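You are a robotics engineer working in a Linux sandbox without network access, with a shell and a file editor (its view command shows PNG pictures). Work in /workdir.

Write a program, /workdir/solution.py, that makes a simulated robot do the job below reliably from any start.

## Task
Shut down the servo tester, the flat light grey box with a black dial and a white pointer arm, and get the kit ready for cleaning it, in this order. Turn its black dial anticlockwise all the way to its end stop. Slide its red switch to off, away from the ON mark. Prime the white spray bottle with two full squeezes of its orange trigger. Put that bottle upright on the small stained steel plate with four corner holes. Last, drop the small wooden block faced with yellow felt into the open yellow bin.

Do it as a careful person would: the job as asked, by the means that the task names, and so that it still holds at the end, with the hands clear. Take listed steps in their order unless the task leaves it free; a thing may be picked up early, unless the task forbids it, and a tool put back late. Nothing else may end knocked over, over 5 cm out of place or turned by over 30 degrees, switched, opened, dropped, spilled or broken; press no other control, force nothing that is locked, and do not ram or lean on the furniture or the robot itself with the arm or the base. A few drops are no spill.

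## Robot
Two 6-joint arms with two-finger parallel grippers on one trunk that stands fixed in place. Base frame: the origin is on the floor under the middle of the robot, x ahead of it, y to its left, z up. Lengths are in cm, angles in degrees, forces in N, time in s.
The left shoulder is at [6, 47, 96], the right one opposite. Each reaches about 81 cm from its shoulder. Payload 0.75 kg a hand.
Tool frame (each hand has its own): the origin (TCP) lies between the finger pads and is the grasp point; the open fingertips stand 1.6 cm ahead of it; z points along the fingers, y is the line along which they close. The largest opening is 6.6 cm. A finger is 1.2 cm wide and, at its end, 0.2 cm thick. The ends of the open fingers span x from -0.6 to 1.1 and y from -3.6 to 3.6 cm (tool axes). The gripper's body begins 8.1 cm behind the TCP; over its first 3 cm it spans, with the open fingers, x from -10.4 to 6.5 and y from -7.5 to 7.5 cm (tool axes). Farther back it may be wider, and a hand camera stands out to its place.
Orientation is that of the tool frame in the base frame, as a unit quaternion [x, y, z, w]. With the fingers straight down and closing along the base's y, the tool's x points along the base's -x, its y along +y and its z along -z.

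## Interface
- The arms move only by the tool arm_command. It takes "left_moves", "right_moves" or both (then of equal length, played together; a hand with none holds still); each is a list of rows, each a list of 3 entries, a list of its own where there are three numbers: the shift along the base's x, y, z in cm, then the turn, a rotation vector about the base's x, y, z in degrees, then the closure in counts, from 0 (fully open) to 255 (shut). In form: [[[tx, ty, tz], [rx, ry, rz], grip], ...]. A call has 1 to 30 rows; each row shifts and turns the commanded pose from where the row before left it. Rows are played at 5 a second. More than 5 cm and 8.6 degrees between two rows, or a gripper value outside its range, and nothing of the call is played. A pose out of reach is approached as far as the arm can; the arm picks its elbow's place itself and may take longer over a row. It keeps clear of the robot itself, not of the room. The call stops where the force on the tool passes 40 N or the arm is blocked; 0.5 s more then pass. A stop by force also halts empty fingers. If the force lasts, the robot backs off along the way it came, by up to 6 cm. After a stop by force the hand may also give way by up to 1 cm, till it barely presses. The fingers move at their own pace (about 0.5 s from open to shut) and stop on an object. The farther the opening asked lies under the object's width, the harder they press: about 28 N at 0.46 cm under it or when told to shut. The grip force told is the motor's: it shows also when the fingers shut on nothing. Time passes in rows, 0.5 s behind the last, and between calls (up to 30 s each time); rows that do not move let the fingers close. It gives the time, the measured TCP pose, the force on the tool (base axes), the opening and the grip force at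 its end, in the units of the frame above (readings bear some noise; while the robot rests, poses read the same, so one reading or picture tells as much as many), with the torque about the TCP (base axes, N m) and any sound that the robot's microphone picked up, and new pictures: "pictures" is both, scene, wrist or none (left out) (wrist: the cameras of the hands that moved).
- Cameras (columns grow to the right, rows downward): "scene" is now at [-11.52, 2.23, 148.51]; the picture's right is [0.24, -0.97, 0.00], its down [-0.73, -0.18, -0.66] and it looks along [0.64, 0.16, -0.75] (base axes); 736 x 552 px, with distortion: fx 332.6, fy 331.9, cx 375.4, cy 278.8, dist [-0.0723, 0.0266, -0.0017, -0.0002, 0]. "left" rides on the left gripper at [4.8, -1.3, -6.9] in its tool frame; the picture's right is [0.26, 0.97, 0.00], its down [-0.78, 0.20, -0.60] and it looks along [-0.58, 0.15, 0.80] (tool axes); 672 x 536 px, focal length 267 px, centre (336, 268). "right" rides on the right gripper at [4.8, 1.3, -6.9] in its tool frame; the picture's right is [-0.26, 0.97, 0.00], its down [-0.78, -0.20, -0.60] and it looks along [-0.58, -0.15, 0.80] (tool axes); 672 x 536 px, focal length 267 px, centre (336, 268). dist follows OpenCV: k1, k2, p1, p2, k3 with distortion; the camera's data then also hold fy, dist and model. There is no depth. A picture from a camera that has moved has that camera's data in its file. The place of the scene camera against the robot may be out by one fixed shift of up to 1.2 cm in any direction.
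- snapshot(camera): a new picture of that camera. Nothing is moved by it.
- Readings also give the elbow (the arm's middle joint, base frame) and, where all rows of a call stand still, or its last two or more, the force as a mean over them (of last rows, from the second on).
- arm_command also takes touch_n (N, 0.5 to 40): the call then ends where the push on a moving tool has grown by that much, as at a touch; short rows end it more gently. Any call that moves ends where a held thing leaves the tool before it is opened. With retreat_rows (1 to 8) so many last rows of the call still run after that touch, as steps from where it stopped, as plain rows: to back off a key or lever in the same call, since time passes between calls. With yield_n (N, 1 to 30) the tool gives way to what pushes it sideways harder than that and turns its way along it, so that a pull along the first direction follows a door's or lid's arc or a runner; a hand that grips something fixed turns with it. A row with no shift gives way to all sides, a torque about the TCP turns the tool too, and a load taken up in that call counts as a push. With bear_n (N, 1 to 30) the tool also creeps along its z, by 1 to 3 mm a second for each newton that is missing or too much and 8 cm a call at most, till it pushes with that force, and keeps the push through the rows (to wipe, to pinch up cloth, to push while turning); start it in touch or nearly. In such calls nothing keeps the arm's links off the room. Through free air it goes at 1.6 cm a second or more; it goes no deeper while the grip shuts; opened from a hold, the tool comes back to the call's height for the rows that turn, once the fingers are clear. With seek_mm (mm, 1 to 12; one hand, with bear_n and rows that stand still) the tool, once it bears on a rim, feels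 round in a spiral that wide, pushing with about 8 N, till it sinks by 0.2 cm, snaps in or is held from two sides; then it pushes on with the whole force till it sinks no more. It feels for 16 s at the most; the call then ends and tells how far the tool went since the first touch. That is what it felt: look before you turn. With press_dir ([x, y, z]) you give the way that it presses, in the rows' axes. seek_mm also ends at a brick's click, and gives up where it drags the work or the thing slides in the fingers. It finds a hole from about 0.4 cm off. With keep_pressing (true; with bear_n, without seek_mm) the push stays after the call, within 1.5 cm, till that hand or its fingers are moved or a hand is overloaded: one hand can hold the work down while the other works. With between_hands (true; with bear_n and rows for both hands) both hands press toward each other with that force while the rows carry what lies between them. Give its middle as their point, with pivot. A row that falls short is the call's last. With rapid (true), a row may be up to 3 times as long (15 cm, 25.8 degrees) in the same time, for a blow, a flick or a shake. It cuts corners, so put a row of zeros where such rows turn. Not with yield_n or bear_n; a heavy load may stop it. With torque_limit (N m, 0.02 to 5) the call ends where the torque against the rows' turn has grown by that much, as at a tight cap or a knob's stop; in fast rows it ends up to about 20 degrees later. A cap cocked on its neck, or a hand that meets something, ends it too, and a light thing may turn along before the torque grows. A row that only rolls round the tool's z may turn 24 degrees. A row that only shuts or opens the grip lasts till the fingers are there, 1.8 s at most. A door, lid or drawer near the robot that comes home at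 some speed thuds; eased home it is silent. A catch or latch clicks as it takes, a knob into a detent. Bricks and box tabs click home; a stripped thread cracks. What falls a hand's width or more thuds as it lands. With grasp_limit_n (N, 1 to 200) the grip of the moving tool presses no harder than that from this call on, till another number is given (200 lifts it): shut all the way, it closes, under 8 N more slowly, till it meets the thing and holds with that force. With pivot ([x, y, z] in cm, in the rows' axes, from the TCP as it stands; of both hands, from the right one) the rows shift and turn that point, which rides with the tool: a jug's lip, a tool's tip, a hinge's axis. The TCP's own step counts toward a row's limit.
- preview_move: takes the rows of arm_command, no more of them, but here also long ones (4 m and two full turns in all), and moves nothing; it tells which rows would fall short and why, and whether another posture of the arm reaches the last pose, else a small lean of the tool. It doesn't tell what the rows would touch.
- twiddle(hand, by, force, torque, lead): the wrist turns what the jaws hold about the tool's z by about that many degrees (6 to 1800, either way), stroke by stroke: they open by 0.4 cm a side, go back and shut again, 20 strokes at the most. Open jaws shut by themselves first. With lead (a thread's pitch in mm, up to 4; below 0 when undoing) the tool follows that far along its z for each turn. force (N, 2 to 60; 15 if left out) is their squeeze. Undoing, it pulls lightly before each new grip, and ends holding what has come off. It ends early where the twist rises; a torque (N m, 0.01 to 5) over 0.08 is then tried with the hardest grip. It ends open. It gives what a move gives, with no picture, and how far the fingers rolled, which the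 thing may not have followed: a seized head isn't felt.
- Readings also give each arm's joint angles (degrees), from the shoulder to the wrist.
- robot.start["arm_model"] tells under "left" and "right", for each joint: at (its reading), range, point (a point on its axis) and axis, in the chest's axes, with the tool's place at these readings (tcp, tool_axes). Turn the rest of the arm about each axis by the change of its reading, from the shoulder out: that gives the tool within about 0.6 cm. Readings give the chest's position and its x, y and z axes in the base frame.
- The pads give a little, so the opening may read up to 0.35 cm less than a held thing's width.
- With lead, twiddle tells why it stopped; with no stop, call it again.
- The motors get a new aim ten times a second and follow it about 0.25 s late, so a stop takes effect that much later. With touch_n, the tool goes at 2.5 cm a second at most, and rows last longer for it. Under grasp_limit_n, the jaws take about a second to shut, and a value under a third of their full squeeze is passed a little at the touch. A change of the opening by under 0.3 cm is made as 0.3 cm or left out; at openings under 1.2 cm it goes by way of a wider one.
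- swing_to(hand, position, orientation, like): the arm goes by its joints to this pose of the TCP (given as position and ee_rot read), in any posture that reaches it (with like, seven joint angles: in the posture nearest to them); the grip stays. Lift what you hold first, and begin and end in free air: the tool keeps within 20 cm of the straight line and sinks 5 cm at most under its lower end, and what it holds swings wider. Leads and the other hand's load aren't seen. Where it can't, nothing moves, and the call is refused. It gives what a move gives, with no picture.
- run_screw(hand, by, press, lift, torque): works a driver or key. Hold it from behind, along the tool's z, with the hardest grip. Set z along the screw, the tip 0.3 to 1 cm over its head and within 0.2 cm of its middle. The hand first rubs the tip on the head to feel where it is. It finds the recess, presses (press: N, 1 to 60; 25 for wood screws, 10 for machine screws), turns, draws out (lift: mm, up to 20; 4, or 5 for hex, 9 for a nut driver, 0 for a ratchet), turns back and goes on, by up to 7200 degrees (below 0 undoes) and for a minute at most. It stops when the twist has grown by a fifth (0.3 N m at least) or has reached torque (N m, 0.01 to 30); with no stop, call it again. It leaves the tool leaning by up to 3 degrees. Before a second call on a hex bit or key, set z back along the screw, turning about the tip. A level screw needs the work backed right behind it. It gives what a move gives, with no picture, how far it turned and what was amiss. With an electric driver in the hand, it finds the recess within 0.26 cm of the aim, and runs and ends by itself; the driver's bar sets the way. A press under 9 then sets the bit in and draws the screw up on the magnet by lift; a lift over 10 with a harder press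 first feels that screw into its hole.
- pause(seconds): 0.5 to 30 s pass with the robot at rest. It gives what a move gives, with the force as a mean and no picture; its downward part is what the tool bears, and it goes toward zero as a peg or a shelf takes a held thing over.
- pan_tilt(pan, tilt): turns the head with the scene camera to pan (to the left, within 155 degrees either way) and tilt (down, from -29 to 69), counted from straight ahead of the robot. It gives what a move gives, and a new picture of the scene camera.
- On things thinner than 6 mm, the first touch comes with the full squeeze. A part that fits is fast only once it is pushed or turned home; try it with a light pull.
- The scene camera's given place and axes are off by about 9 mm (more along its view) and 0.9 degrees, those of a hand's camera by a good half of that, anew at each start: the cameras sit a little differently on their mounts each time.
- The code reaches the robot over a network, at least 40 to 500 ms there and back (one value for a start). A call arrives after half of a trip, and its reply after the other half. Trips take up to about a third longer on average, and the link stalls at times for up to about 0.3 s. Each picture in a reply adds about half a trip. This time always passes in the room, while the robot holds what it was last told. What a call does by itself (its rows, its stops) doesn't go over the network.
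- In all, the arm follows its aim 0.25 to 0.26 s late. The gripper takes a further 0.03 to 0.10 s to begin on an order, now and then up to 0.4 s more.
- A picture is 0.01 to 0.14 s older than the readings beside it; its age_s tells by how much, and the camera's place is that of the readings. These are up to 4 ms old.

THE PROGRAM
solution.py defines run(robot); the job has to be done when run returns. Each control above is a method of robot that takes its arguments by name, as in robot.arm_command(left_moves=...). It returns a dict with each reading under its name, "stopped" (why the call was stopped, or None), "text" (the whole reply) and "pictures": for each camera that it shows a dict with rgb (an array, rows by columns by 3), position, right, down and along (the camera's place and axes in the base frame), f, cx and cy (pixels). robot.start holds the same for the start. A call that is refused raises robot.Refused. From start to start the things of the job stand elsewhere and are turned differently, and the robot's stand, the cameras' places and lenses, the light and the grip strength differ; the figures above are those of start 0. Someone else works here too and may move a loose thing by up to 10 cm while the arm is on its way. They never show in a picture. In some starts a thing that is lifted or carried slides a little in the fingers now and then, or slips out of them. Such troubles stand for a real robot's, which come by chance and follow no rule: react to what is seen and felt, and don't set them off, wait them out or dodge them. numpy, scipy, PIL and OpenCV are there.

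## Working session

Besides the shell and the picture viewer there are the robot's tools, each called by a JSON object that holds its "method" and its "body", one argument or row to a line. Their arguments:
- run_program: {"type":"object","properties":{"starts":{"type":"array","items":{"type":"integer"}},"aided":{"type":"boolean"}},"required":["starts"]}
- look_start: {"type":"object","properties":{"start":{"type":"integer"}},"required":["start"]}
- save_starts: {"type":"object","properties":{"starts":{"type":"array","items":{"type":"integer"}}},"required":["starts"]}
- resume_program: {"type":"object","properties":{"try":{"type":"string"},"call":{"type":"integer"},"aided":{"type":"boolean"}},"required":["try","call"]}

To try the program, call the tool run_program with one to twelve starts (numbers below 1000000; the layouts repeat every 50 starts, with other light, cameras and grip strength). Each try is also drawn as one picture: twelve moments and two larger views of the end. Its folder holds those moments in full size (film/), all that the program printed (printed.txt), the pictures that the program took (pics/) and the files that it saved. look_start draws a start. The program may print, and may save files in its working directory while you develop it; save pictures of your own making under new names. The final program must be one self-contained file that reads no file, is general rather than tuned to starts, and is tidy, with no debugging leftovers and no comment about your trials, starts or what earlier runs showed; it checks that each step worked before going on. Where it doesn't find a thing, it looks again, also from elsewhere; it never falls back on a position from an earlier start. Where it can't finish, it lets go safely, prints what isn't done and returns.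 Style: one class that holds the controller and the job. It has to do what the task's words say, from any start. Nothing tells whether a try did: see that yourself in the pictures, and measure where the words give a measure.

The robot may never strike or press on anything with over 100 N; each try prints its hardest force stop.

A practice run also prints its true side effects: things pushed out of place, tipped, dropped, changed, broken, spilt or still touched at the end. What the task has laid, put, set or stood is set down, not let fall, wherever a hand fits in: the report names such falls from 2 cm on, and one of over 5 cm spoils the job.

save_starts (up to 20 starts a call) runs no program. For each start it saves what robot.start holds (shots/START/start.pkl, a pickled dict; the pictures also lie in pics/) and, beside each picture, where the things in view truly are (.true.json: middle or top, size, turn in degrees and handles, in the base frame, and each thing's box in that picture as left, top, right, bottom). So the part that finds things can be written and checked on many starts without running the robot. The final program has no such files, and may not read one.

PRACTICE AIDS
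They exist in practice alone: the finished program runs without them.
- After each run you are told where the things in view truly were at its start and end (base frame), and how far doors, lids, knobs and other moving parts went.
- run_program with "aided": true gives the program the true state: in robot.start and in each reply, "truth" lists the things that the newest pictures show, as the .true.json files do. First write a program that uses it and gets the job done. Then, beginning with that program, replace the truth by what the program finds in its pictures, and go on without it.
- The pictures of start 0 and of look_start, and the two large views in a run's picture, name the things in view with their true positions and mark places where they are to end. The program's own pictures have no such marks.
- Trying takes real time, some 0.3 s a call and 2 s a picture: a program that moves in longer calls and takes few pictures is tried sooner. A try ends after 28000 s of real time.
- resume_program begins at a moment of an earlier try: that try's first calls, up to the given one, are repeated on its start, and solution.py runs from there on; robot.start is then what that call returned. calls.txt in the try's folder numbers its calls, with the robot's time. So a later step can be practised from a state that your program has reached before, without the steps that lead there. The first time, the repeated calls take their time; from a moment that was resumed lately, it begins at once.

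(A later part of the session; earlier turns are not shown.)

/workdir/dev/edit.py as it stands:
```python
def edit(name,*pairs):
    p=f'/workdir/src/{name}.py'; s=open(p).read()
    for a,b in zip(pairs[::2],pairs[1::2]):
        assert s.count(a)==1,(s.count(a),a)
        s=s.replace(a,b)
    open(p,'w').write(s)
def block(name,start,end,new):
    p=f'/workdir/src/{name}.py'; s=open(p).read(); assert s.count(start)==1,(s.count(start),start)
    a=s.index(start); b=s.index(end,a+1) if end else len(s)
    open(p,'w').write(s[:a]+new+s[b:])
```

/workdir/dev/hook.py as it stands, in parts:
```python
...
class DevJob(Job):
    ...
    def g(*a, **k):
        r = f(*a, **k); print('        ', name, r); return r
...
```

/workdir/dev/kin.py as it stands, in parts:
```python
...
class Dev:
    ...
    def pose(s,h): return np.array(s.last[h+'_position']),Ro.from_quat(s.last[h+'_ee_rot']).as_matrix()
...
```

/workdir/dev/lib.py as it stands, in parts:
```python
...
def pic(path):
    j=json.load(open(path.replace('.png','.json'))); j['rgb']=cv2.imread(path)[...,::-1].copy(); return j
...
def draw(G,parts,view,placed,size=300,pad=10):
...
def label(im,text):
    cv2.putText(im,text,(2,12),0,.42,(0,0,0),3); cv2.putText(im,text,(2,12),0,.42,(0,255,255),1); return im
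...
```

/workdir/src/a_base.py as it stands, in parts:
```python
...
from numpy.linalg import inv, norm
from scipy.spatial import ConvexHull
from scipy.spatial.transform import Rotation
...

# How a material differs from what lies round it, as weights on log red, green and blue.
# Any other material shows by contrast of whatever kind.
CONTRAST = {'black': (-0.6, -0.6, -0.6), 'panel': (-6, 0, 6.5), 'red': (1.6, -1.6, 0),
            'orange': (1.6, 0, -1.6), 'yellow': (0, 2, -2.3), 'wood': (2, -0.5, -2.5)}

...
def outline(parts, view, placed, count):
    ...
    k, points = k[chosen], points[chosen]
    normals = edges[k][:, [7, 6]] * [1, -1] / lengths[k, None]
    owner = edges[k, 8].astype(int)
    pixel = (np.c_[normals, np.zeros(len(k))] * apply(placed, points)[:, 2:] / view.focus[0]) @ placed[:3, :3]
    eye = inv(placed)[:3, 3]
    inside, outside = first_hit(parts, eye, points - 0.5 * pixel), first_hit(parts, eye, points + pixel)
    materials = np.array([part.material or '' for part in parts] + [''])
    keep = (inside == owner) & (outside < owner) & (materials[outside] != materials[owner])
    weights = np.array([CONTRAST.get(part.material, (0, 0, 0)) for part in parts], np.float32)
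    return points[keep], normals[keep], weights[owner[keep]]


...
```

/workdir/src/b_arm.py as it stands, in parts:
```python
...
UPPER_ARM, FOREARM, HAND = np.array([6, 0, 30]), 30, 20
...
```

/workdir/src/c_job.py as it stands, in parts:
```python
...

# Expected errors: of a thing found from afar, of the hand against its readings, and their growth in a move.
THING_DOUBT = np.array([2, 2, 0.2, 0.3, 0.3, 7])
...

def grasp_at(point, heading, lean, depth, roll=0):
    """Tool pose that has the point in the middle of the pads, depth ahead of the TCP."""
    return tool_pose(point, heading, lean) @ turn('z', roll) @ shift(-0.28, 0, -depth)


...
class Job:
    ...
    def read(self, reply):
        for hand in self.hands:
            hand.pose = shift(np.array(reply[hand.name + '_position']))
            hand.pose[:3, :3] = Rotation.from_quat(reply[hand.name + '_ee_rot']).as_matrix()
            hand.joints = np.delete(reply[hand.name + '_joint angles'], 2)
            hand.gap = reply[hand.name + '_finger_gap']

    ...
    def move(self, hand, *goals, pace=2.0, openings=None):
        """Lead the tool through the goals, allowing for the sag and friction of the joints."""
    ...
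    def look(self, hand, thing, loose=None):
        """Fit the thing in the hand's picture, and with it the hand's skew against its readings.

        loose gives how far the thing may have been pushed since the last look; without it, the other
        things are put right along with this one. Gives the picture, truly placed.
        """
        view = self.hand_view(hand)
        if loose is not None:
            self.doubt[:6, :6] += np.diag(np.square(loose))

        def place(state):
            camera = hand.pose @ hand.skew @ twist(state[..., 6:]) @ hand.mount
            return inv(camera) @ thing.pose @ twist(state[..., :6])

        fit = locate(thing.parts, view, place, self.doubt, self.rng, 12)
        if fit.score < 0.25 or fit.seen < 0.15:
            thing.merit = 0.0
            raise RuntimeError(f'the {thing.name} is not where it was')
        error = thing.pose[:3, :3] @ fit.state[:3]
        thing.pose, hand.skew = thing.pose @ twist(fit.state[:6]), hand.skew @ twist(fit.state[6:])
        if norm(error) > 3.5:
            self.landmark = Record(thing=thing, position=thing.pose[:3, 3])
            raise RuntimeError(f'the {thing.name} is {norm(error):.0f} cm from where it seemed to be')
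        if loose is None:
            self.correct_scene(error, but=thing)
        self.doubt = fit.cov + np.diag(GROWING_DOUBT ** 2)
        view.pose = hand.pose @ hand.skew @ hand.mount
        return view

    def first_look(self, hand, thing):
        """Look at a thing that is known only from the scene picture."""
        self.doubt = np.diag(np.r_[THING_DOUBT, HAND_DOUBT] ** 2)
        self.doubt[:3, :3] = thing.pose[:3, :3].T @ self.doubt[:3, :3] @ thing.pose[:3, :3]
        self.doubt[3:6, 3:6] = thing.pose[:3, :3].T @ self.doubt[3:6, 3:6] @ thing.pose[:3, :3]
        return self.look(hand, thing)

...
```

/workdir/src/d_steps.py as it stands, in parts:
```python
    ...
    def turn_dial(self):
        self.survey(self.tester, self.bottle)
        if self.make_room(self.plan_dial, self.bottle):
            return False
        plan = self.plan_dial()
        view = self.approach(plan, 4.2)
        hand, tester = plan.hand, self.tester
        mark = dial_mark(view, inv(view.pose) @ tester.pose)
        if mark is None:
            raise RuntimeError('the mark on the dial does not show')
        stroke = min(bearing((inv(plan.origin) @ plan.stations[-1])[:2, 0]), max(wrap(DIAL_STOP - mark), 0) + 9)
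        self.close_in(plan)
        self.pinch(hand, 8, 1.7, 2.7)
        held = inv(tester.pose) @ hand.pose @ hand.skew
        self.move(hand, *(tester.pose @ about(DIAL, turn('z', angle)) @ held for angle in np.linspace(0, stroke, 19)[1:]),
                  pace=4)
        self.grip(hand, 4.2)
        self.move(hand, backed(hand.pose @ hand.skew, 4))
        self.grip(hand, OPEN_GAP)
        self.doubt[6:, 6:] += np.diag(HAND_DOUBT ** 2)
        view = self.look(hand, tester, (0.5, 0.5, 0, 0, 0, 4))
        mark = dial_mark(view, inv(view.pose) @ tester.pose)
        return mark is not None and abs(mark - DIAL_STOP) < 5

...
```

```bash
cd /workdir && cat dev/edit.py dev/lib.py dev/t_fit.py dev/t_looks.py; ls dev runs; cat lg.sh
```

```text
def edit(name,*pairs):
    p=f'/workdir/src/{name}.py'; s=open(p).read()
    for a,b in zip(pairs[::2],pairs[1::2]):
        assert s.count(a)==1,(s.count(a),a)
        s=s.replace(a,b)
    open(p,'w').write(s)
def block(name,start,end,new):
    p=f'/workdir/src/{name}.py'; s=open(p).read(); assert s.count(start)==1,(s.count(start),start)
    a=s.index(start); b=s.index(end,a+1) if end else len(s)
    open(p,'w').write(s[:a]+new+s[b:])
import sys,json,pickle,glob,os,time
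import numpy as np, cv2
np.set_printoptions(linewidth=200,suppress=True,precision=2)
def source(*names):
    return '\n\n'.join(open(f'/workdir/src/{n}.py').read() for n in names)
def pic(path):
    j=json.load(open(path.replace('.png','.json'))); j['rgb']=cv2.imread(path)[...,::-1].copy(); return j
def truth(s):
    th={}
    for c in ['left','right','scene']:
        for t in json.load(open(f'/workdir/shots/{s}/pics/000_{c}.true.json'))['things']: th[t['name']]=t
    return th
NAMES=dict(tester='servo tester',bottle='flux remover bottle',plate='steel plate',block='felt block',bin='parts bin')
def true_pose(G,th,name):
    shift,turn=G['shift'],G['turn']
    if name=='tester' and 'servo tester' not in th:
        c=th['servo dial']['centre']; return shift(c[0]+.6,c[1]-3.9,90)
    t=th[NAMES[name]]; T=shift(t['centre'][0],t['centre'][1],90)
    if name=='tester': return T@turn('z',t['yaw']+90)
    if name=='bottle': return T@turn('z',t['yaw']+180)@shift(-.8)
    return T@turn('z',t['yaw'])
def draw(G,parts,view,placed,size=300,pad=10):
    P,N,W=G['outline'](parts,view,placed,700); uv=G['project'](view,G['apply'](placed,P)); h,w=view.log.shape[:2]
    uv=uv[(uv>0).all(1)&(uv<[w,h]).all(1)]
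    rgb=(np.exp(view.log)-15).clip(0,255); rgb[view.hidden>0]=rgb[view.hidden>0]*[1,1,.5]+[0,0,60]; rgb=rgb.astype('u1')
    if len(uv)<2: uv=np.array([[0,0],[w,h]])
    l,t=np.maximum(uv.min(0)-pad,0).astype(int); r,b=np.minimum(uv.max(0)+pad,[w,h]).astype(int); S=size/max(r-l,b-t)
    im=cv2.resize(rgb[t:b,l:r,::-1],None,fx=S,fy=S,interpolation=cv2.INTER_CUBIC)
    for p in uv: cv2.circle(im,tuple(((p-[l,t]+.5)*S).astype(int).tolist()),0,(0,255,0),-1)
    return im
def label(im,text):
    cv2.putText(im,text,(2,12),0,.42,(0,0,0),3); cv2.putText(im,text,(2,12),0,.42,(0,255,255),1); return im
def sheet(ims,out,cols):
    h=max(i.shape[0] for i in ims); w=max(i.shape[1] for i in ims); M=np.zeros((((len(ims)+cols-1)//cols)*h,cols*w,3),'u1')
    for k,i in enumerate(ims): M[k//cols*h:k//cols*h+i.shape[0],k%cols*w:k%cols*w+i.shape[1]]=i
    cv2.imwrite(out,M)
import sys; sys.path.insert(0,'/workdir/dev')
from lib import *
exec(source('a_base','b_arm','c_job')+'\n'+source('d_steps'))
G=globals()
name=sys.argv[1]; exec(sys.argv[2] if len(sys.argv)>2 else '')
D=[e for e in pickle.load(open('/workdir/dev/looks.pkl','rb')) if e.thing==name]
parts=dict(bottle=bottle_model,block=block_model,tester=tester_model,bin=bin_model)[name]()
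POINT=dict(bottle=(0,0,15),block=(0,0,2.7),tester=DIAL,bin=(0,0,5))[name]
rng=np.random.default_rng(0); ims=[]; bad=0; S=[]; t0=time.time(); seen=set(); rows=[]
for e in D:
    v=view_of(pic(e.pic)); key=(e.run,tuple((v.pose[:3,3]/2.5).round()))
    if key in seen: continue
    seen.add(key)
    pose=v.pose@inv(e.given); hide(v,finger_model(6.6),inv(e.mount),7); fits=[]
    for k in range(4):
        T=shift(*rng.normal(0,1.3,2))@e.T@turn('z',rng.normal(0,4))
        place=lambda s:inv(pose@twist(s[...,6:])@e.mount)@T@twist(s[...,:6])
        f=locate(parts,v,place,np.diag(np.r_[THING_DOUBT,HAND_DOUBT]**2),rng,globals().get('EFFORT',12)); f.placed=place(f.state); f.p=apply(f.placed,[POINT])[0]; fits.append(f)
    b=max(fits,key=lambda f:f.score); off=[norm(f.p-b.p) for f in fits]; bad+=sum(o>.6 for o in off); S.append(b.score)
    if max(off)>.6: rows.append('%s %s'%(e.pic[17:].replace('/pics/',' ')[:-4],' '.join('%.2f/%.1f'%(f.score,o) for f,o in zip(fits,off))))
    ims.append((b.score,label(draw(G,parts,v,b.placed,220,20),'%s %.2f'%(e.pic[18:].replace('/pics/',' ')[:-4],b.score))))
print('\n'.join(rows)); print(name,len(S),'bad',bad,'scores',np.percentile(S,[0,10,50,90]),'%.0fs'%(time.time()-t0))
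sheet([i for s,i in sorted(ims,key=lambda a:a[0])[:18]],f'/workdir/fit_{name}.png',6)
import sys,re; sys.path.insert(0,'/workdir/dev')
from lib import *
exec(source('a_base','b_arm','c_job')+'\n'+source('d_steps'))
G=globals()
def dataset(pattern):
    out=[]
    for d in sorted(sum((glob.glob(f'/workdir/runs/{p}*') for p in pattern),[])):
        n=int(d.split('start')[1])%50
        if n>=30: continue
        th=truth(n); calls=[l.split() for l in open(d+'/calls.txt')]
        pics=sorted(p for p in glob.glob(d+'/pics/*.png') if 'scene' not in p and '/000_' not in p)
        lines=open(d+'/log.txt').read().split('\n'); k=0; fresh=False; mounts={}
        if sum(' look ' in l or ' load score' in l for l in lines)!=len(pics): print('skip',d,file=sys.stderr); continue
        for l in lines:
            m=re.search(r'MOVED +(\w+) .*> \[(.*)\] yaw \S+ > (\S+)',l)
            if m:
                name={'ts':'bin'}.get(m[1],m[1])
                if NAMES[name] in th: th[NAMES[name]]=dict(centre=[float(v) for v in m[2].split()],yaw=float(m[3]))
            if ' plan ' in l: fresh=True
            if ' load score' in l: k+=1
            m=re.search(r' look (\w+) score (\S+)',l)
            if m:
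                h=pics[k][-9:-4].strip('_')
                if fresh:
                    T=true_pose(G,th,m[1])
                    if m[1]=='bottle' and th[NAMES['bottle']]['centre'][2]>101.5: T=shift(0,0,.5)@T
                    out.append(Record(run=d,pic=pics[k],hand=h,thing=m[1],T=T,score=float(m[2]),n=n))
                k+=1; fresh=False
    return out
MO={}
def mount(e):
    key=(e.run,e.hand)
    if key not in MO:
        st=pickle.load(open(f'/workdir/shots/{e.n}/start.pkl','rb')); P=shift(np.array(st[e.hand+'_position'])); P[:3,:3]=Rotation.from_quat(st[e.hand+'_ee_rot']).as_matrix()
        v=view_of(pic(f'{e.run}/pics/000_{e.hand}.png')); h=Record(given_mount=inv(P)@v.pose,gap=6.59,mount_score=0)
        Job.calibrate(Record(rng=np.random.default_rng(0)),h,v); MO[key]=h
    return MO[key]
if __name__=='__main__':
    D=dataset(['019','029'])
    for e in D: h=mount(e); e.mount,e.given=h.mount,h.given_mount
    pickle.dump(D,open('/workdir/dev/looks.pkl','wb'))
    import collections; print(collections.Counter(e.thing for e in D))
dev:
__pycache__
edit.py
exp.py
fing0.py
hook.py
kin.py
lib.py
looks.pkl
pnp0.py
t_arm.py
t_bare.py
t_bot.py
t_bot0.py
t_col.py
t_crop.py
t_dbg.py
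t_fing.py
t_fing2.py
t_first.py
t_fit.py
t_lag.py
t_lag2.py
t_looks.py
t_maps.py
t_mark.py
t_mount.py
t_mount2.py
t_mount3.py
t_mount4.py
t_mount5.py
t_plan.py
t_rest.py
t_search.py
t_tab.py
t_tester.py
vis.py
zoom.py

runs:
003_start3
004_start8
005_start25
006_start8
007_start3
007_start8
008_start8
009_start8
010_start1
010_start16
010_start2
010_start24
010_start5
010_start6
011_start0
012_start1
012_start2
012_start24
012_start5
013_start2
014_start2
015_start13
015_start16
015_start23
015_start24
015_start5
015_start9
016_start1
016_start2
016_start24
016_start3
016_start4
016_start5
017_start5
018_start5
019_start16
019_start2
019_start22
019_start24
019_start5
019_start9
020_start9
021_start9
022_start5
023_start22
024_start9
025_start9
026_start9
027_start9
028_start9
029_start16
029_start22
029_start24
029_start5
029_start9
#!/bin/bash
# lg.sh run from count
sed -n "/$2/,\$p" runs/$1/log.txt | grep -v "^ *dial_mark\|^ *switch_travel" | head -${3:-30} | sed -e 's/err//g; s/score //; s/ mount / m/; s/  */ /g; s/\[ /[/g' | cut -c1-${4:-170}
```

```bash
cd /workdir && cp -r src src_v3 && python - <<'E'
import sys; sys.path.insert(0,'dev')
from edit import *
block('c_job','# Expected errors','def grasp_at','''# Covariances: of a thing found from afar, of the hand against its readings, and their growth in a move.
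# The hand's error is mostly a turn about the wrist.
WRIST_LEVER = np.eye(6)
WRIST_LEVER[[0, 1], [4, 3]] = np.radians([HAND, -HAND])
THING_DOUBT = np.diag([1.7, 1.7, 0.2, 0.3, 0.3, 7]) ** 2
HAND_DOUBT = WRIST_LEVER @ np.diag([0.8, 0.8, 0.8, 2.8, 2.8, 3.2]) ** 2 @ WRIST_LEVER.T
GROWING_DOUBT = block_diag(np.diag([0.12, 0.12, 0.02, 0.1, 0.1, 1]) ** 2, HAND_DOUBT / 25)


''')
edit('a_base','from scipy.spatial import ConvexHull','from scipy.linalg import block_diag\nfrom scipy.spatial import ConvexHull')
edit('c_job','''        self.doubt = np.diag(np.r_[THING_DOUBT, HAND_DOUBT] ** 2)
        self.doubt[:3, :3] = thing.pose[:3, :3].T @ self.doubt[:3, :3] @ thing.pose[:3, :3]
        self.doubt[3:6, 3:6] = thing.pose[:3, :3].T @ self.doubt[3:6, 3:6] @ thing.pose[:3, :3]
''','''        self.doubt = block_diag(THING_DOUBT, HAND_DOUBT)
''','fit.cov + np.diag(GROWING_DOUBT ** 2)','fit.cov + GROWING_DOUBT')
edit('d_steps','self.doubt[6:, 6:] += np.diag(HAND_DOUBT ** 2)','self.doubt[6:, 6:] += HAND_DOUBT')
s=open('dev/t_fit.py').read().replace('np.diag(np.r_[THING_DOUBT,HAND_DOUBT]**2)','block_diag(THING_DOUBT,HAND_DOUBT)').replace('rng.normal(0,1.3,2)','rng.normal(0,1.1,2)')
open('dev/t_fit.py','w').write(s)
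E
export OMP_NUM_THREADS=1
(python dev/t_fit.py block "EFFORT=12" ; python dev/t_fit.py block "EFFORT=36" ) > /tmp/a.txt 2>&1 &
(python dev/t_fit.py bottle "EFFORT=24"; python dev/t_fit.py tester "EFFORT=24") > /tmp/b.txt 2>&1; wait; cat /tmp/a.txt /tmp/b.txt; grep -h -m1 survey runs/0{10,15,16,19,29}*/log.txt | sed -e 's/err//g' | cut -c1-200
```

```text
_start16 182_left 0.40/0.3 0.38/2.4 0.42/0.1 0.43/0.0
_start24 214_left 0.46/0.0 0.45/0.2 0.46/0.0 0.35/2.1
_start24 227_left 0.39/0.7 0.30/2.5 0.44/0.0 0.30/2.5
_start24 378_left 0.48/0.0 0.47/0.2 0.39/2.1 0.39/2.1
_start24 392_left 0.43/0.0 0.41/0.5 0.42/0.4 0.40/0.9
block 20 bad 8 scores [0.43 0.43 0.47 0.62] 11s
_start16 182_left 0.43/0.2 0.41/0.5 0.39/2.8 0.43/0.0
_start24 227_left 0.39/1.3 0.43/0.1 0.39/1.1 0.44/0.0
_start24 378_left 0.47/0.4 0.48/0.0 0.36/2.2 0.39/2.1
_start24 392_left 0.39/1.1 0.42/0.2 0.41/0.2 0.42/0.0
block 20 bad 6 scores [0.42 0.43 0.47 0.62] 25s
_start16 204_left 0.50/0.0 0.46/0.8 0.49/0.1 0.49/0.3
_start16 313_left 0.49/0.3 0.51/0.7 0.51/0.0 0.50/0.7
_start5 159_right 0.51/0.7 0.51/0.0 0.50/0.4 0.50/0.1
_start5 266_right 0.57/0.0 0.58/0.0 0.57/0.3 0.49/1.2
_start9 139_left 0.49/0.1 0.49/1.1 0.51/0.0 0.49/1.9
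_start16 198_left 0.47/0.0 0.46/0.3 0.45/0.6 0.44/0.7
bottle 38 bad 9 scores [0.43 0.48 0.55 0.6 ] 47s
_start22 063_right 0.08/0.1 0.07/1.3 0.08/0.0 0.06/12.4
_start22 089_right 0.09/5.5 0.11/0.0 0.07/2.7 0.07/1.8
tester 26 bad 5 scores [0.08 0.22 0.48 0.54] 36s
  5.7 [5] survey 4.0s bottle 0.39 (1.1 -0.6 0.0 y-3 t0) block 0.64 (3.5 -0.2 0.0 y-2 t0) bin 0.51 (3.5 0.1 0.0 y-3 t0) tester 0.29 (0.8 -0.5 0.0 y-2 t0) plate 0.25 (2.5 -0.6 0.0 y-2 t0)
  7.0 [5] survey 3.9s bottle 0.34 (-0.3 0.3 0.0 y2 t0) block 0.46 (0.8 -0.2 0.0 y-1 t0) bin 0.37 (1.2 -0.4 0.0 y2 t0) tester 0.26 (0.1 0.6 0.0 y-0 t0) plate 0.31 (0.4 -0.2 0.0 y-1 t0)
  4.7 [4] survey 4.0s bottle 0.41 (5.3 -0.9 0.0 y-4 t0) block 0.36 (4.2 -0.1 0.0 y-3 t0) bin 0.64 (5.1 1.3 0.0 y-1 t0) tester 0.32 (3.7 -1.0 0.0 y-1 t0) plate 0.25 (5.2 0.5 0.0 y-1 t0)
  6.1 [5] survey 4.0s bottle 0.38 (-0.5 -0.6 0.0 y-1 t0) block 0.60 (-0.8 -0.4 0.0 y0 t0) bin 0.37 (-1.1 -0.5 0.0 y6 t0) tester 0.32 (-0.6 -0.6 0.0 y0 t0) plate 0.32 (-0.9 -0.4 0.0 y2 t0)
  6.0 [5] survey 3.9s bottle 0.35 (0.7 0.1 0.0 y0 t0) block 0.58 (1.3 0.5 0.0 y-1 t0) bin 0.49 (1.2 0.9 0.0 y-1 t0) tester 0.26 (0.4 0.7 0.0 y-1 t0) plate 0.35 (1.4 0.7 0.0 y-1 t0)
  4.3 [4] survey 4.0s bottle 0.39 (1.6 1.0 0.0 y0 t0) block 0.47 (1.5 1.5 0.0 y-1 t0) bin 0.50 (2.2 2.4 0.0 y-4 t0) tester 0.39 (1.1 1.1 0.0 y-1 t0) plate 0.33 (1.9 2.2 0.0 y1 t0)
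  6.8 [5] survey 4.5s bottle 0.21 (2.9 0.2 0.0 y17 t0) block 0.52 (2.7 0.4 0.0 y1 t0) bin 0.44 (2.0 1.1 0.0 y1 t0) tester 0.30 (3.6 -0.5 0.0 y1 t0) plate 0.31 (3.4 0.9 0.0 y1 t0)
  7.0 [5] survey 4.4s bottle 0.33 (-0.3 0.3 0.0 y2 t0) block 0.45 (0.8 -0.3 0.0 y-1 t0) bin 0.33 (-0.1 -0.7 0.0 y8 t0) tester 0.26 (0.1 0.6 0.0 y-0 t0) plate 0.34 (0.4 -0.2 0.0 y-1 t0)
  6.4 [5] survey 4.3s bottle 0.43 (0.9 -0.0 0.0 y0 t0) block 0.64 (0.7 -0.1 0.0 y2 t0) bin 0.43 (-0.6 -0.4 0.0 y-3 t0) tester 0.32 (1.7 -0.6 0.0 y1 t0) plate 0.44 (0.7 -0.0 0.0 y3 t0)
  4.7 [4] survey 4.4s bottle 0.37 (5.4 -1.0 0.0 y-0 t0) block 0.36 (4.2 -0.0 0.0 y-2 t0) bin 0.62 (5.1 1.3 0.0 y-1 t0) tester 0.29 (3.7 -1.1 0.0 y-1 t0) plate 0.25 (5.2 0.5 0.0 y-1 t0)
  4.4 [4] survey 4.4s bottle 0.37 (1.6 1.0 0.0 y0 t0) block 0.46 (1.6 1.5 0.0 y-1 t0) bin 0.50 (2.1 2.3 0.0 y-6 t0) tester 0.33 (1.1 1.1 0.0 y-1 t0) plate 0.34 (1.7 2.0 0.0 y-2 t0)
  4.8 [4] survey 4.4s bottle 0.24 (-0.4 -0.4 0.0 y-3 t0) block 0.56 (-0.3 0.2 0.0 y0 t0) bin 0.50 (0.2 0.7 0.0 y2 t0) tester 0.30 (-0.9 -0.4 0.0 y-1 t0) plate 0.33 (-0.5 -0.2 0.0 y-2 t0)
  7.0 [5] survey 6.2s bottle 0.21 (2.9 0.2 0.0 y16 t0) block 0.51 (2.7 0.5 0.0 y-0 t0) bin 0.47 (2.0 1.1 0.0 y0 t0) tester 0.29 (3.5 -0.5 0.0 y1 t0) plate 0.31 (3.4 0.8 0.0 y0 t0)
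  6.5 [5] survey 5.7s bottle 0.43 (0.9 -0.0 0.0 y0 t0) block 0.65 (0.7 -0.1 0.0 y2 t0) bin 0.42 (-0.7 -0.4 0.0 y-2 t0) tester 0.31 (1.6 -0.6 0.0 y1 t0) plate 0.42 (0.8 0.0 0.0 y1 t0)
  5.1 [4] survey 6.2s bottle 0.42 (5.2 -0.9 0.0 y-4 t0) block 0.36 (4.2 -0.1 0.0 y-2 t0) bin 0.63 (5.1 1.3 0.0 y-1 t0) tester 0.32 (3.7 -1.0 0.0 y-1 t0) plate 0.26 (5.2 0.5 0.0 y-1 t0)
  4.6 [4] survey 5.8s bottle 0.38 (1.6 1.0 0.0 y0 t0) block 0.46 (1.5 1.5 0.0 y-1 t0) bin 0.48 (2.2 2.3 0.0 y-6 t0) tester 0.35 (1.1 1.1 0.0 y-1 t0) plate 0.36 (1.7 2.1 0.0 y-1 t0)
  4.8 [4] survey 6.1s bottle 0.25 (-0.5 -0.4 0.0 y-3 t0) block 0.58 (-0.3 0.2 0.0 y-0 t0) bin 0.50 (0.2 0.7 0.0 y2 t0) tester 0.31 (-0.9 -0.4 0.0 y-1 t0) plate 0.33 (-0.5 -0.2 0.0 y-1 t0)grep: runs/010*/log.txt: No such file or directory
grep: runs/015*/log.txt: No such file or directory
```

View /workdir/fit_block.png

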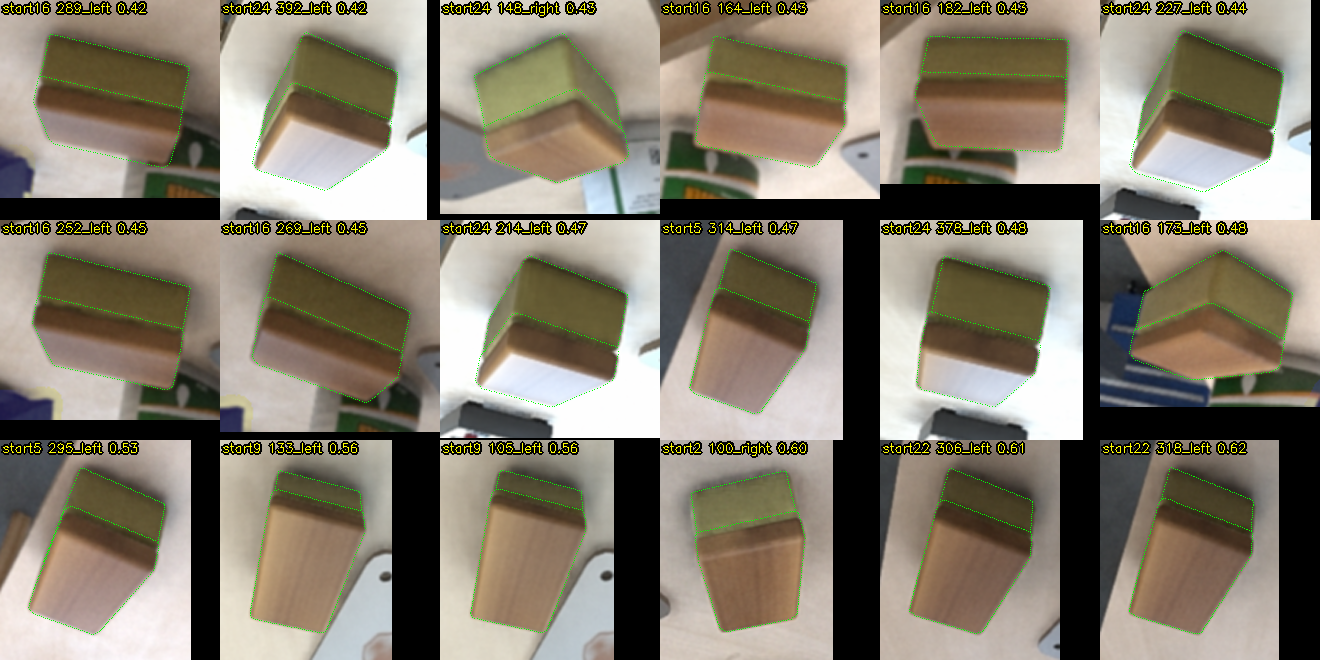

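```bash
cd /workdir && python - <<'E'
import sys; sys.path.insert(0,'dev')
from edit import *
edit('a_base','''    weights = np.array([CONTRAST.get(part.material, (0, 0, 0)) for part in parts], np.float32)
    return points[keep], normals[keep], weights[owner[keep]]
''','''    weights = np.array([[CONTRAST.get((inner, outer), CONTRAST.get(inner, (0, 0, 0))) for outer in materials]
                        for inner in materials], np.float32)
    return points[keep], normals[keep], weights[owner[keep], outside[keep]]
''')
edit('c_job','THING_DOUBT = np.diag([1.7, 1.7,','THING_DOUBT = np.diag([1.9, 1.9,')
E
export OMP_NUM_THREADS=1
t(){ echo "$1: $(python dev/t_fit.py block "EFFORT=24; $1" | tail -1)"; }
(t "CONTRAST['wood','felt']=(6,-6,0)"; t "CONTRAST['wood','felt']=(6,-6,0); CONTRAST['felt']=(-.3,2,-2.5)";  t "CONTRAST['wood','felt']=(6,-6,0); CONTRAST['felt']=(-1.5,3.5,-2.8)"; t "CONTRAST['wood','felt']=(6,-6,0); CONTRAST['felt']=(-1,3.5,-3); CONTRAST['wood']=(4,-3,-1.5)") > /tmp/a.txt 2>&1 &
(t "CONTRAST['wood','felt']=(4,-6,2); CONTRAST['felt']=(-.3,2,-2.5)"; t "CONTRAST['wood','felt']=(6,-6,0); CONTRAST['felt']=(-.3,2,-2.5); del CONTRAST['wood']"; t "CONTRAST['wood','felt']=(9,-9,0); CONTRAST['felt']=(-.3,3,-3.3)"; t "pass") > /tmp/b.txt 2>&1; wait; cat /tmp/a.txt /tmp/b.txt
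```

```text
CONTRAST['wood','felt']=(6,-6,0): block 20 bad 10 scores [0.41 0.42 0.46 0.58] 21s
CONTRAST['wood','felt']=(6,-6,0); CONTRAST['felt']=(-.3,2,-2.5): block 20 bad 9 scores [0.34 0.35 0.41 0.53] 16s
CONTRAST['wood','felt']=(6,-6,0); CONTRAST['felt']=(-1.5,3.5,-2.8): block 20 bad 13 scores [0.34 0.36 0.41 0.53] 14s
CONTRAST['wood','felt']=(6,-6,0); CONTRAST['felt']=(-1,3.5,-3); CONTRAST['wood']=(4,-3,-1.5): block 20 bad 6 scores [0.34 0.36 0.4  0.52] 13s
CONTRAST['wood','felt']=(4,-6,2); CONTRAST['felt']=(-.3,2,-2.5): block 20 bad 11 scores [0.34 0.35 0.41 0.52] 21s
CONTRAST['wood','felt']=(6,-6,0); CONTRAST['felt']=(-.3,2,-2.5); del CONTRAST['wood']: block 20 bad 7 scores [0.39 0.42 0.48 0.6 ] 16s
CONTRAST['wood','felt']=(9,-9,0); CONTRAST['felt']=(-.3,3,-3.3): block 20 bad 15 scores [0.37 0.38 0.44 0.55] 14s
pass: block 20 bad 5 scores [0.43 0.43 0.48 0.62] 13s
```

```bash
cd /workdir && python - <<'E'
s=open('dev/t_fit.py').read()
s=s.replace("    ims.append((b.score","    if os.environ.get('BAD'):\n        for f,o in zip(fits,off):\n            if o>.6: ims+=[(len(ims),label(draw(G,parts,v,g.placed,220,40),'%s %.2f %.1f'%(e.pic[23:].replace('/pics/',' ')[:-4],g.score,norm(g.p-b.p)))) for g in (b,f)]\n        continue\n    ims.append((b.score")
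open('dev/t_fit.py','w').write(s)
E
export OMP_NUM_THREADS=1; BAD=1 python dev/t_fit.py block "EFFORT=12;CONTRAST['wood','felt']=(6,-6,0)"
```

```text
_start16 182_left 0.39/0.3 0.38/0.9 0.42/0.0 0.42/0.0
_start24 214_left 0.44/2.1 0.46/0.0 0.44/2.1 0.43/2.0
_start24 227_left 0.42/1.8 0.41/1.7 0.41/1.8 0.45/0.0
block 20 bad 7 scores [0.4  0.42 0.46 0.58] 11s
```

View /workdir/fit_block.png

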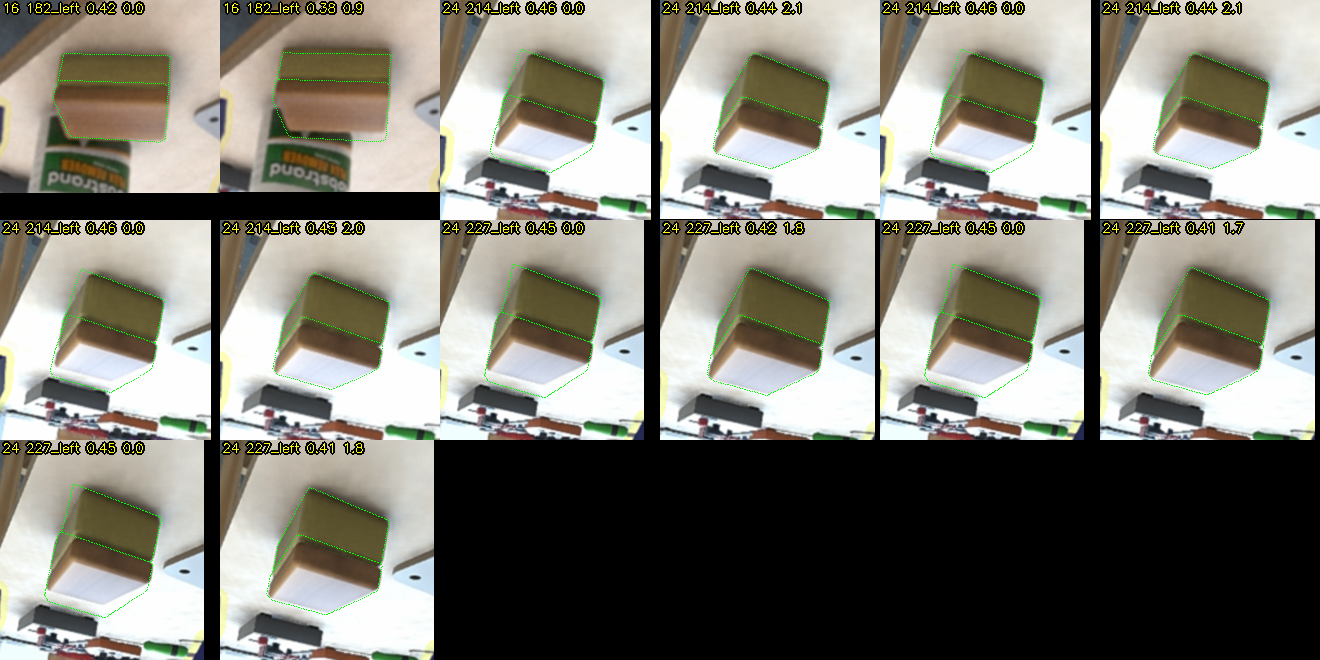

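```bash
cd /workdir && sed -i 's/for k in range(4):/for k in range(globals().get("N",4)):/' dev/t_fit.py
export OMP_NUM_THREADS=1
t(){ echo "$1: $(python dev/t_fit.py block "EFFORT=24;N=8; $1" | tail -1)"; }
P="CONTRAST['wood','felt']=(6,-6,0)"
(t "$P; del CONTRAST['wood']"; t "del CONTRAST['wood']";  t "$P; CONTRAST['wood']=(0,-1,-1)"; t "$P; CONTRAST['wood']=(0,-1,-1); CONTRAST['felt']=(-.7,0,-1.2)") > /tmp/a.txt 2>&1 &
(t "$P; CONTRAST['wood']=(1,-1.5,-1)"; t "$P; CONTRAST['wood']=(1,-1.5,-1); CONTRAST['felt']=(-1,1,-1.5)"; t "CONTRAST['wood','felt']=(3,-5,0); CONTRAST['wood']=(1,-1.5,-1)"; t "pass") > /tmp/b.txt 2>&1; wait; cat /tmp/a.txt /tmp/b.txt
```

```text
CONTRAST['wood','felt']=(6,-6,0); del CONTRAST['wood']: block 20 bad 0 scores [0.47 0.5  0.55 0.66] 37s
del CONTRAST['wood']: block 20 bad 7 scores [0.49 0.55 0.6  0.72] 31s
CONTRAST['wood','felt']=(6,-6,0); CONTRAST['wood']=(0,-1,-1): block 20 bad 12 scores [0.38 0.41 0.48 0.57] 42s
CONTRAST['wood','felt']=(6,-6,0); CONTRAST['wood']=(0,-1,-1); CONTRAST['felt']=(-.7,0,-1.2): block 20 bad 32 scores [0.26 0.33 0.42 0.5 ] 40s
CONTRAST['wood','felt']=(6,-6,0); CONTRAST['wood']=(1,-1.5,-1): block 20 bad 4 scores [0.39 0.4  0.46 0.56] 37s
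CONTRAST['wood','felt']=(6,-6,0); CONTRAST['wood']=(1,-1.5,-1); CONTRAST['felt']=(-1,1,-1.5): block 20 bad 38 scores [0.3  0.33 0.4  0.48] 32s
CONTRAST['wood','felt']=(3,-5,0); CONTRAST['wood']=(1,-1.5,-1): block 20 bad 13 scores [0.38 0.4  0.5  0.6 ] 43s
pass: block 20 bad 9 scores [0.43 0.44 0.48 0.62] 40s
```

```bash
cd /workdir && python - <<'E'
import sys; sys.path.insert(0,'dev')
from edit import *
edit('a_base','''# How a material differs from what lies round it, as weights on log red, green and blue.
''','''# How a material differs from what lies round it (or from another one), as weights on log red, green and blue.
''',"'wood': (2, -0.5, -2.5)}","('wood', 'felt'): (6, -6, 0)}")
E
cat dev/t_search.py; sed -n 1,200p runs/029_start5/log.txt | grep -n "Setback\|plate" | sed -e 's/err//g; s/  */ /g' | cut -c1-220 | head -40
```

```text
import sys; sys.path.insert(0,'/workdir/dev')
from lib import *
exec(source('a_base','b_arm')); G=globals(); rng=np.random.default_rng(0)
models=dict(bottle=bottle_model(),block=block_model(),bin=bin_model(),tester=tester_model(),plate=plate_model())
ims=[]
for a in sys.argv[2:]:
    t0=time.time()
    if a.isdigit():
        s=int(a); st=pickle.load(open(f'shots/{s}/start.pkl','rb')); v=view_of(st['pictures']['scene'])
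        for h,sd in (('left',-1),('right',1)):
            B=arm_balls(Record(side=sd),np.delete(st[h+'_joint angles'],2)); X=apply(inv(v.pose),B[:,:3])
            for u,x,b in zip(project(v,X),X,B): cv2.circle(v.hidden,tuple(u.astype(int).tolist()),int((b[3]+1)*v.focus[0]/x[2]),1,-1)
    else: s=int(a.split('start')[1].split('/')[0])%50; v=view_of(pic(a))
    th=truth(s); out='%2d'%s
    maps=likeness(v)
    for n,parts in models.items():
        f=search(parts,v,maps,np.eye(4),rng)
        try: T=true_pose(G,th,n)
        except KeyError: T=np.eye(4)
        def ok(f): return norm(f.pose[:2,3]-T[:2,3])<6 and abs(wrap(bearing(f.pose[:2,0])-bearing(T[:2,0]),360 if n in('bottle','tester') else 180))<12
        P=outline(parts,v,inv(v.pose)@T,200)[0]; vis=1-sample(v.hidden,project(v,apply(inv(v.pose)@T,P))).mean() if len(P) else 0
        e=(f.pose-T)[:2,3]; ey=wrap(bearing(f.pose[:2,0])-bearing(T[:2,0]),360 if n in('bottle','tester') else 180)
        out+=' | %s %s %.2f %4.1f %4.1f %3d'%(n[:3],'  ' if ok(f) else 'XX' if vis>.6 else '--',f.merit,*e,ey)
        if not ok(f) and vis>.6: ims+=[label(draw(G,parts,v,inv(v.pose)@f.pose,200),f'{s} {n} found'),label(draw(G,parts,v,inv(v.pose)@T,200),'true')]
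        if f.merit>.15: hide(v,parts,inv(v.pose)@f.pose,1)
    print(out,'%.1f'%(time.time()-t0),flush=True)
if ims: sheet(ims,sys.argv[1],8)
2: 4.6 [4] survey 5.8s bottle 0.38 (1.6 1.0 0.0 y0 t0) block 0.46 (1.5 1.5 0.0 y-1 t0) bin 0.48 (2.2 2.3 0.0 y-6 t0) tester 0.35 (1.1 1.1 0.0 y-1 t0) plate 0.36 (1.7 2.1 0.0 y-1 t0)
15: 40.6 [30] survey 0.6s bottle 0.54 (0.6 -0.1 0.0 y-1 t0) block 0.62 (0.5 0.5 0.0 y-1 t0) bin 0.77 (1.2 1.3 0.0 y-6 t0) tester 0.42 (0.0 0.1 0.0 y-1 t0) plate 0.45 (0.7 1.1 0.0 y-1 t0)
28: 73.1 [58] survey 0.5s bottle 0.60 (0.6 -0.1 0.0 y-2 t0) block 0.69 (0.5 0.5 0.0 y-1 t0) bin 0.67 (1.2 1.3 0.0 y-6 t0) tester 0.54 (0.0 0.1 0.0 y-1 t0) plate 0.50 (0.7 1.1 0.0 y-1 t0)
51:112.8 [90] survey 0.6s bottle 0.37 (0.1 0.2 0.0 y-2 t0) block 0.69 (-0.2 0.5 0.0 y-2 t0) bin 0.77 (0.5 1.3 0.0 y-6 t0) tester 0.45 (-0.7 0.0 0.0 y-1 t0) plate 0.52 (-0.0 1.1 0.0 y-1 t0)
65:138.0 [113] survey 0.5s bottle 0.44 (0.7 0.2 0.0 y-3 t0) block 0.64 (0.3 0.5 0.0 y-2 t0) bin 0.75 (1.0 1.3 0.0 y-6 t0) tester 0.39 (-0.0 0.0 0.0 y-1 t0) plate 0.43 (0.5 1.0 0.0 y-1 t0)
78:171.7 [144] == put the bottle on the plate
79:171.7 [145] survey 0.5s bottle 0.45 (0.1 0.2 0.0 y-5 t0) block 0.71 (-0.3 0.4 0.0 y-1 t0) bin 0.75 (0.3 1.2 0.0 y-6 t0) tester 0.43 (-0.7 -0.0 0.0 y-2 t0) plate 0.53 (-0.2 1.0 0.0 y-1 t0)
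92:Setback (put the bottle on the plate): no way to carry it there
99:214.6 [177] == put the bottle on the plate
100:214.6 [178] survey 0.5s bottle 0.44 (-0.2 -0.0 0.0 y-4 t0) block 0.70 (-0.5 0.2 0.0 y-1 t0) bin 0.74 (0.1 1.0 0.0 y-6 t0) tester 0.38 (-1.0 -0.2 0.0 y-2 t0) plate 0.45 (-0.4 0.8 0.0 y-1 t0)
102:Setback (put the bottle on the plate): it found no way there; nothing moved
103:230.4 [184] == put the bottle on the plate
104:230.4 [185] survey 0.5s bottle 0.41 (-0.2 -0.0 0.0 y-4 t0) block 0.68 (-0.5 0.2 0.0 y-1 t0) bin 0.79 (0.1 1.0 0.0 y-6 t0) tester 0.39 (-1.0 -0.2 0.0 y-2 t0) plate 0.40 (-0.4 0.8 0.0 y-1 t0)
127:276.7 [219] == put the bottle on the plate
128:276.7 [220] survey 1.0s bottle 0.57 (-0.2 0.6 0.0 y-3 t0) block 0.62 (-0.6 0.6 0.0 y-1 t0) bin 0.72 (0.1 1.3 0.0 y-5 t0) tester 0.47 (-1.0 0.0 0.0 y-2 t0) plate 0.42 (-0.3 1.1 0.0 y-1 t0)
149:317.9 [255] == put the bottle on the plate
150:317.9 [256] survey 1.7s bottle 0.69 (-1.0 -1.7 0.5 y-0 t0) block 0.91 (-1.8 -1.6 0.0 y-1 t0) bin 0.78 (-1.0 -0.9 0.0 y-6 t0) tester 0.48 (-2.1 -2.2 0.0 y-2 t0) plate 0.26 (-1.6 -1.2 0.0 y-1 t0)
153:317.9 [257] survey 0.6s bottle 0.71 (-0.9 -1.7 0.5 y1 t0) block 0.95 (-1.8 -1.6 0.0 y-1 t0) bin 0.81 (-1.0 -0.9 0.0 y-6 t0) tester 0.48 (-2.1 -2.2 0.0 y-2 t0) plate 0.36 (-1.6 -1.2 0.0 y-1 t0)
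154:317.9 [258] survey 1.6s bottle 0.71 (-0.9 -1.7 0.5 y1 t0) block 0.92 (-1.8 -1.6 0.0 y-1 t0) bin 0.70 (-1.0 -0.9 0.0 y-6 t0) tester 0.52 (-2.1 -2.2 0.0 y-2 t0) plate 0.30 (-1.6 -1.2 0.0 y-1 t0)
159:Setback (drop the block into the bin): the hand does not get to its place
161:340.2 [275] survey 0.5s bottle 0.58 (0.5 -0.5 0.5 y2 t0) block 0.89 (-0.4 -0.4 0.0 y-2 t0) bin 0.68 (0.3 0.3 0.0 y-6 t0) tester 0.48 (-0.8 -1.0 0.0 y-2 t0) plate 0.36 (-0.3 -0.0 0.0 y-1 t0)
162:340.2 [276] survey 0.4s bottle 0.62 (0.5 -0.5 0.5 y2 t0) block 0.91 (-0.4 -0.4 0.0 y-1 t0) bin 0.87 (0.3 0.2 0.0 y-6 t0) tester 0.43 (-0.8 -1.0 0.0 y-2 t0) plate 0.38 (-0.3 -0.0 0.0 y-1 t0)
187:377.0 [309] == see that the bottle still stands on the plate
188:377.0 [310] survey 1.8s bottle 0.69 (-0.1 -1.1 0.5 y2 t0) block 0.00 - bin 0.54 (-0.3 -0.3 0.0 y-6 t0) tester 0.44 (-1.3 -1.5 0.0 y-2 t0) plate 0.38 (-0.9 -0.6 0.0 y-1 t0)
```

```bash
cd /workdir && sed -i 's/search(parts,v,maps,np.eye(4),rng)/search(parts,v,maps,rng)/' dev/t_search.py; export OMP_NUM_THREADS=1; python dev/t_search.py /tmp/s1.png $(seq 0 14) > /tmp/a.txt 2>&1 & python dev/t_search.py /tmp/s2.png $(seq 15 29) > /tmp/b.txt 2>&1; wait; cat /tmp/a.txt /tmp/b.txt | cut -c1-150 | sed 's/  */ /g'
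```

```text
 0 | bot 0.41 1.9 -1.3 0 | blo 0.61 2.0 -0.8 0 | bin 0.57 1.7 -0.9 1 | tes 0.25 1.7 -1.7 0 | pla 0.30 1.8 -0.9 -1 5.5
 1 | bot 0.36 1.2 -0.7 -2 | blo 0.59 3.6 -0.2 -2 | bin 0.48 3.6 0.1 -1 | tes 0.25 1.0 -0.6 -2 | pla 0.29 2.9 -0.6 -2 5.9
 2 | bot -- 0.08 14.6 1.5 -133 | blo 0.52 1.4 -0.2 -2 | bin 0.42 1.8 -0.3 1 | tes 0.14 1.3 0.2 0 | pla 0.32 1.4 -0.2 0 6.0
 3 | bot 0.38 -0.5 -0.8 -1 | blo 0.63 -0.8 -0.6 0 | bin 0.36 -1.1 -0.7 6 | tes 0.26 -0.6 -0.9 0 | pla 0.45 -1.1 -0.6 0 6.1
 4 | bot 0.36 0.7 -0.0 0 | blo 0.58 1.3 0.5 0 | bin 0.51 1.2 0.8 0 | tes 0.23 0.4 0.6 0 | pla 0.39 1.5 0.6 0 5.9
 5 | bot 0.41 1.1 1.3 0 | blo 0.50 1.2 1.7 -1 | bin 0.48 1.7 2.5 -5 | tes 0.28 0.8 1.4 0 | pla 0.31 1.3 2.3 0 5.8
 6 | bot 0.37 1.8 0.5 0 | blo 0.71 0.7 1.3 1 | bin 0.55 0.4 1.4 1 | tes 0.33 1.5 -0.2 0 | pla 0.22 1.2 1.2 0 6.0
 7 | bot 0.29 -0.1 -0.2 -5 | blo 0.56 -1.0 0.1 0 | bin 0.40 -1.8 -0.3 -5 | tes 0.26 -0.4 -0.6 0 | pla 0.38 -0.7 0.1 1 6.0
 8 | bot 0.35 1.6 1.8 -6 | blo 0.68 1.7 2.1 0 | bin 0.45 1.6 2.5 2 | tes 0.30 1.7 2.1 0 | pla 0.45 2.1 2.5 0 6.0
 9 | bot 0.20 -0.4 -0.3 -3 | blo 0.62 -0.3 0.3 0 | bin 0.51 0.0 0.8 2 | tes 0.33 -1.0 -0.3 0 | pla 0.29 -0.3 0.2 0 6.1
10 | bot 0.42 1.6 -0.6 -1 | blo 0.58 1.7 -0.5 0 | bin 0.30 2.0 -0.4 4 | tes 0.35 2.2 -1.0 0 | pla -- 0.05 -1.5 -52.8 81 5.4
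11 | bot 0.23 -0.2 -0.9 1 | blo 0.62 -0.5 -0.5 0 | bin 0.43 -0.6 -0.0 3 | tes 0.23 -0.8 -0.5 0 | pla 0.36 -0.8 -0.4 0 6.2
12 | bot 0.41 -1.8 0.5 -1 | blo 0.54 -1.9 0.5 0 | bin 0.36 -2.5 0.4 0 | tes 0.27 -2.0 0.8 0 | pla 0.51 -2.2 0.5 0 5.6
13 | bot 0.36 0.3 -1.3 0 | blo 0.20 0.9 -1.3 -1 | bin 0.39 1.2 -1.5 -1 | tes 0.29 0.7 -1.1 0 | pla -- 0.06 17.9 -75.5 69 5.1
14 | bot 0.25 1.7 -1.4 0 | blo 0.52 0.9 -1.3 0 | bin 0.38 0.0 -1.6 1 | tes 0.28 1.8 -2.2 0 | pla 0.40 1.1 -1.2 1 4.7
15 | bot -- 0.13 0.8 -1.3 67 | blo 0.48 0.0 -1.2 0 | bin 0.47 0.3 -0.7 1 | tes 0.23 0.0 -1.7 0 | pla 0.34 0.3 -1.1 0 5.7
16 | bot -- 0.09 12.6 5.5 10 | blo 0.51 2.9 0.5 0 | bin 0.51 2.6 1.4 0 | tes -- 0.06 22.2 47.1 44 | pla 0.27 3.6 0.9 0 6.0
17 | bot 0.30 0.3 -0.5 0 | blo 0.43 0.4 -0.5 -4 | bin 0.38 -1.0 -1.1 -6 | tes 0.28 0.2 -0.4 0 | pla 0.21 -0.3 -0.6 1 5.6
18 | bot 0.45 0.1 0.9 2 | blo 0.59 0.2 0.4 0 | bin 0.36 -0.8 -0.0 1 | tes 0.30 0.9 0.9 1 | pla 0.46 -0.0 0.6 0 6.3
19 | bot XX 0.18 0.9 1.9 -85 | blo 0.73 0.3 1.8 0 | bin 0.43 -1.2 1.2 -2 | tes 0.18 1.8 2.2 3 | pla 0.14 1.4 1.7 -11 5.6
20 | bot 0.38 -0.2 -0.8 5 | blo 0.64 -1.2 -0.5 0 | bin 0.49 -2.0 -0.7 5 | tes 0.32 -0.1 -1.4 0 | pla 0.34 -1.3 -0.6 0 6.0
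21 | bot 0.22 -3.8 1.7 0 | blo 0.59 -1.1 1.2 -1 | bin 0.37 -0.8 1.4 1 | tes 0.22 -2.9 2.5 -2 | pla 0.32 -2.0 1.4 0 5.9
22 | bot 0.41 1.2 0.0 2 | blo 0.62 0.8 -0.2 2 | bin 0.45 0.1 0.3 5 | tes 0.35 1.7 -0.8 0 | pla -- 0.06 19.0 -75.1 -53 5.6
23 | bot 0.26 2.2 2.0 5 | blo 0.59 3.0 2.5 -1 | bin 0.51 3.6 3.4 1 | tes 0.07 1.6 2.5 2 | pla 0.30 2.7 2.6 -1 5.7
24 | bot 0.42 5.2 -0.6 -3 | blo 0.42 4.2 0.1 -2 | bin 0.65 5.0 1.5 -1 | tes 0.31 3.7 -0.8 0 | pla 0.25 5.2 0.8 0 6.0
25 | bot 0.32 -0.4 -0.1 0 | blo 0.71 -0.3 0.1 -1 | bin 0.52 -1.0 -0.2 2 | tes 0.27 -0.3 -0.3 1 | pla 0.34 -0.7 -0.1 0 5.6
26 | bot -- 0.08 33.4 19.1 -51 | blo 0.66 -1.2 -2.8 0 | bin 0.36 -1.2 -2.7 0 | tes 0.32 -1.4 -3.1 0 | pla 0.36 -1.7 -2.9 0 5.8
27 | bot -- 0.07 -9.3 -16.4 -124 | blo 0.62 0.6 0.1 0 | bin 0.38 -0.1 -0.0 -1 | tes 0.25 1.5 -0.7 0 | pla 0.33 0.6 0.2 1 5.9
28 | bot 0.43 2.9 -1.9 -2 | blo 0.68 2.3 -1.4 0 | bin 0.60 2.5 -1.1 0 | tes 0.25 2.4 -2.7 0 | pla 0.16 2.2 -1.9 1 4.8
29 | bot -- 0.10 -4.6 1.1 15 | blo 0.60 2.1 -0.1 1 | bin 0.43 2.5 -0.1 0 | tes 0.11 2.0 -0.7 -2 | pla 0.40 2.0 -0.3 0 4.9
```

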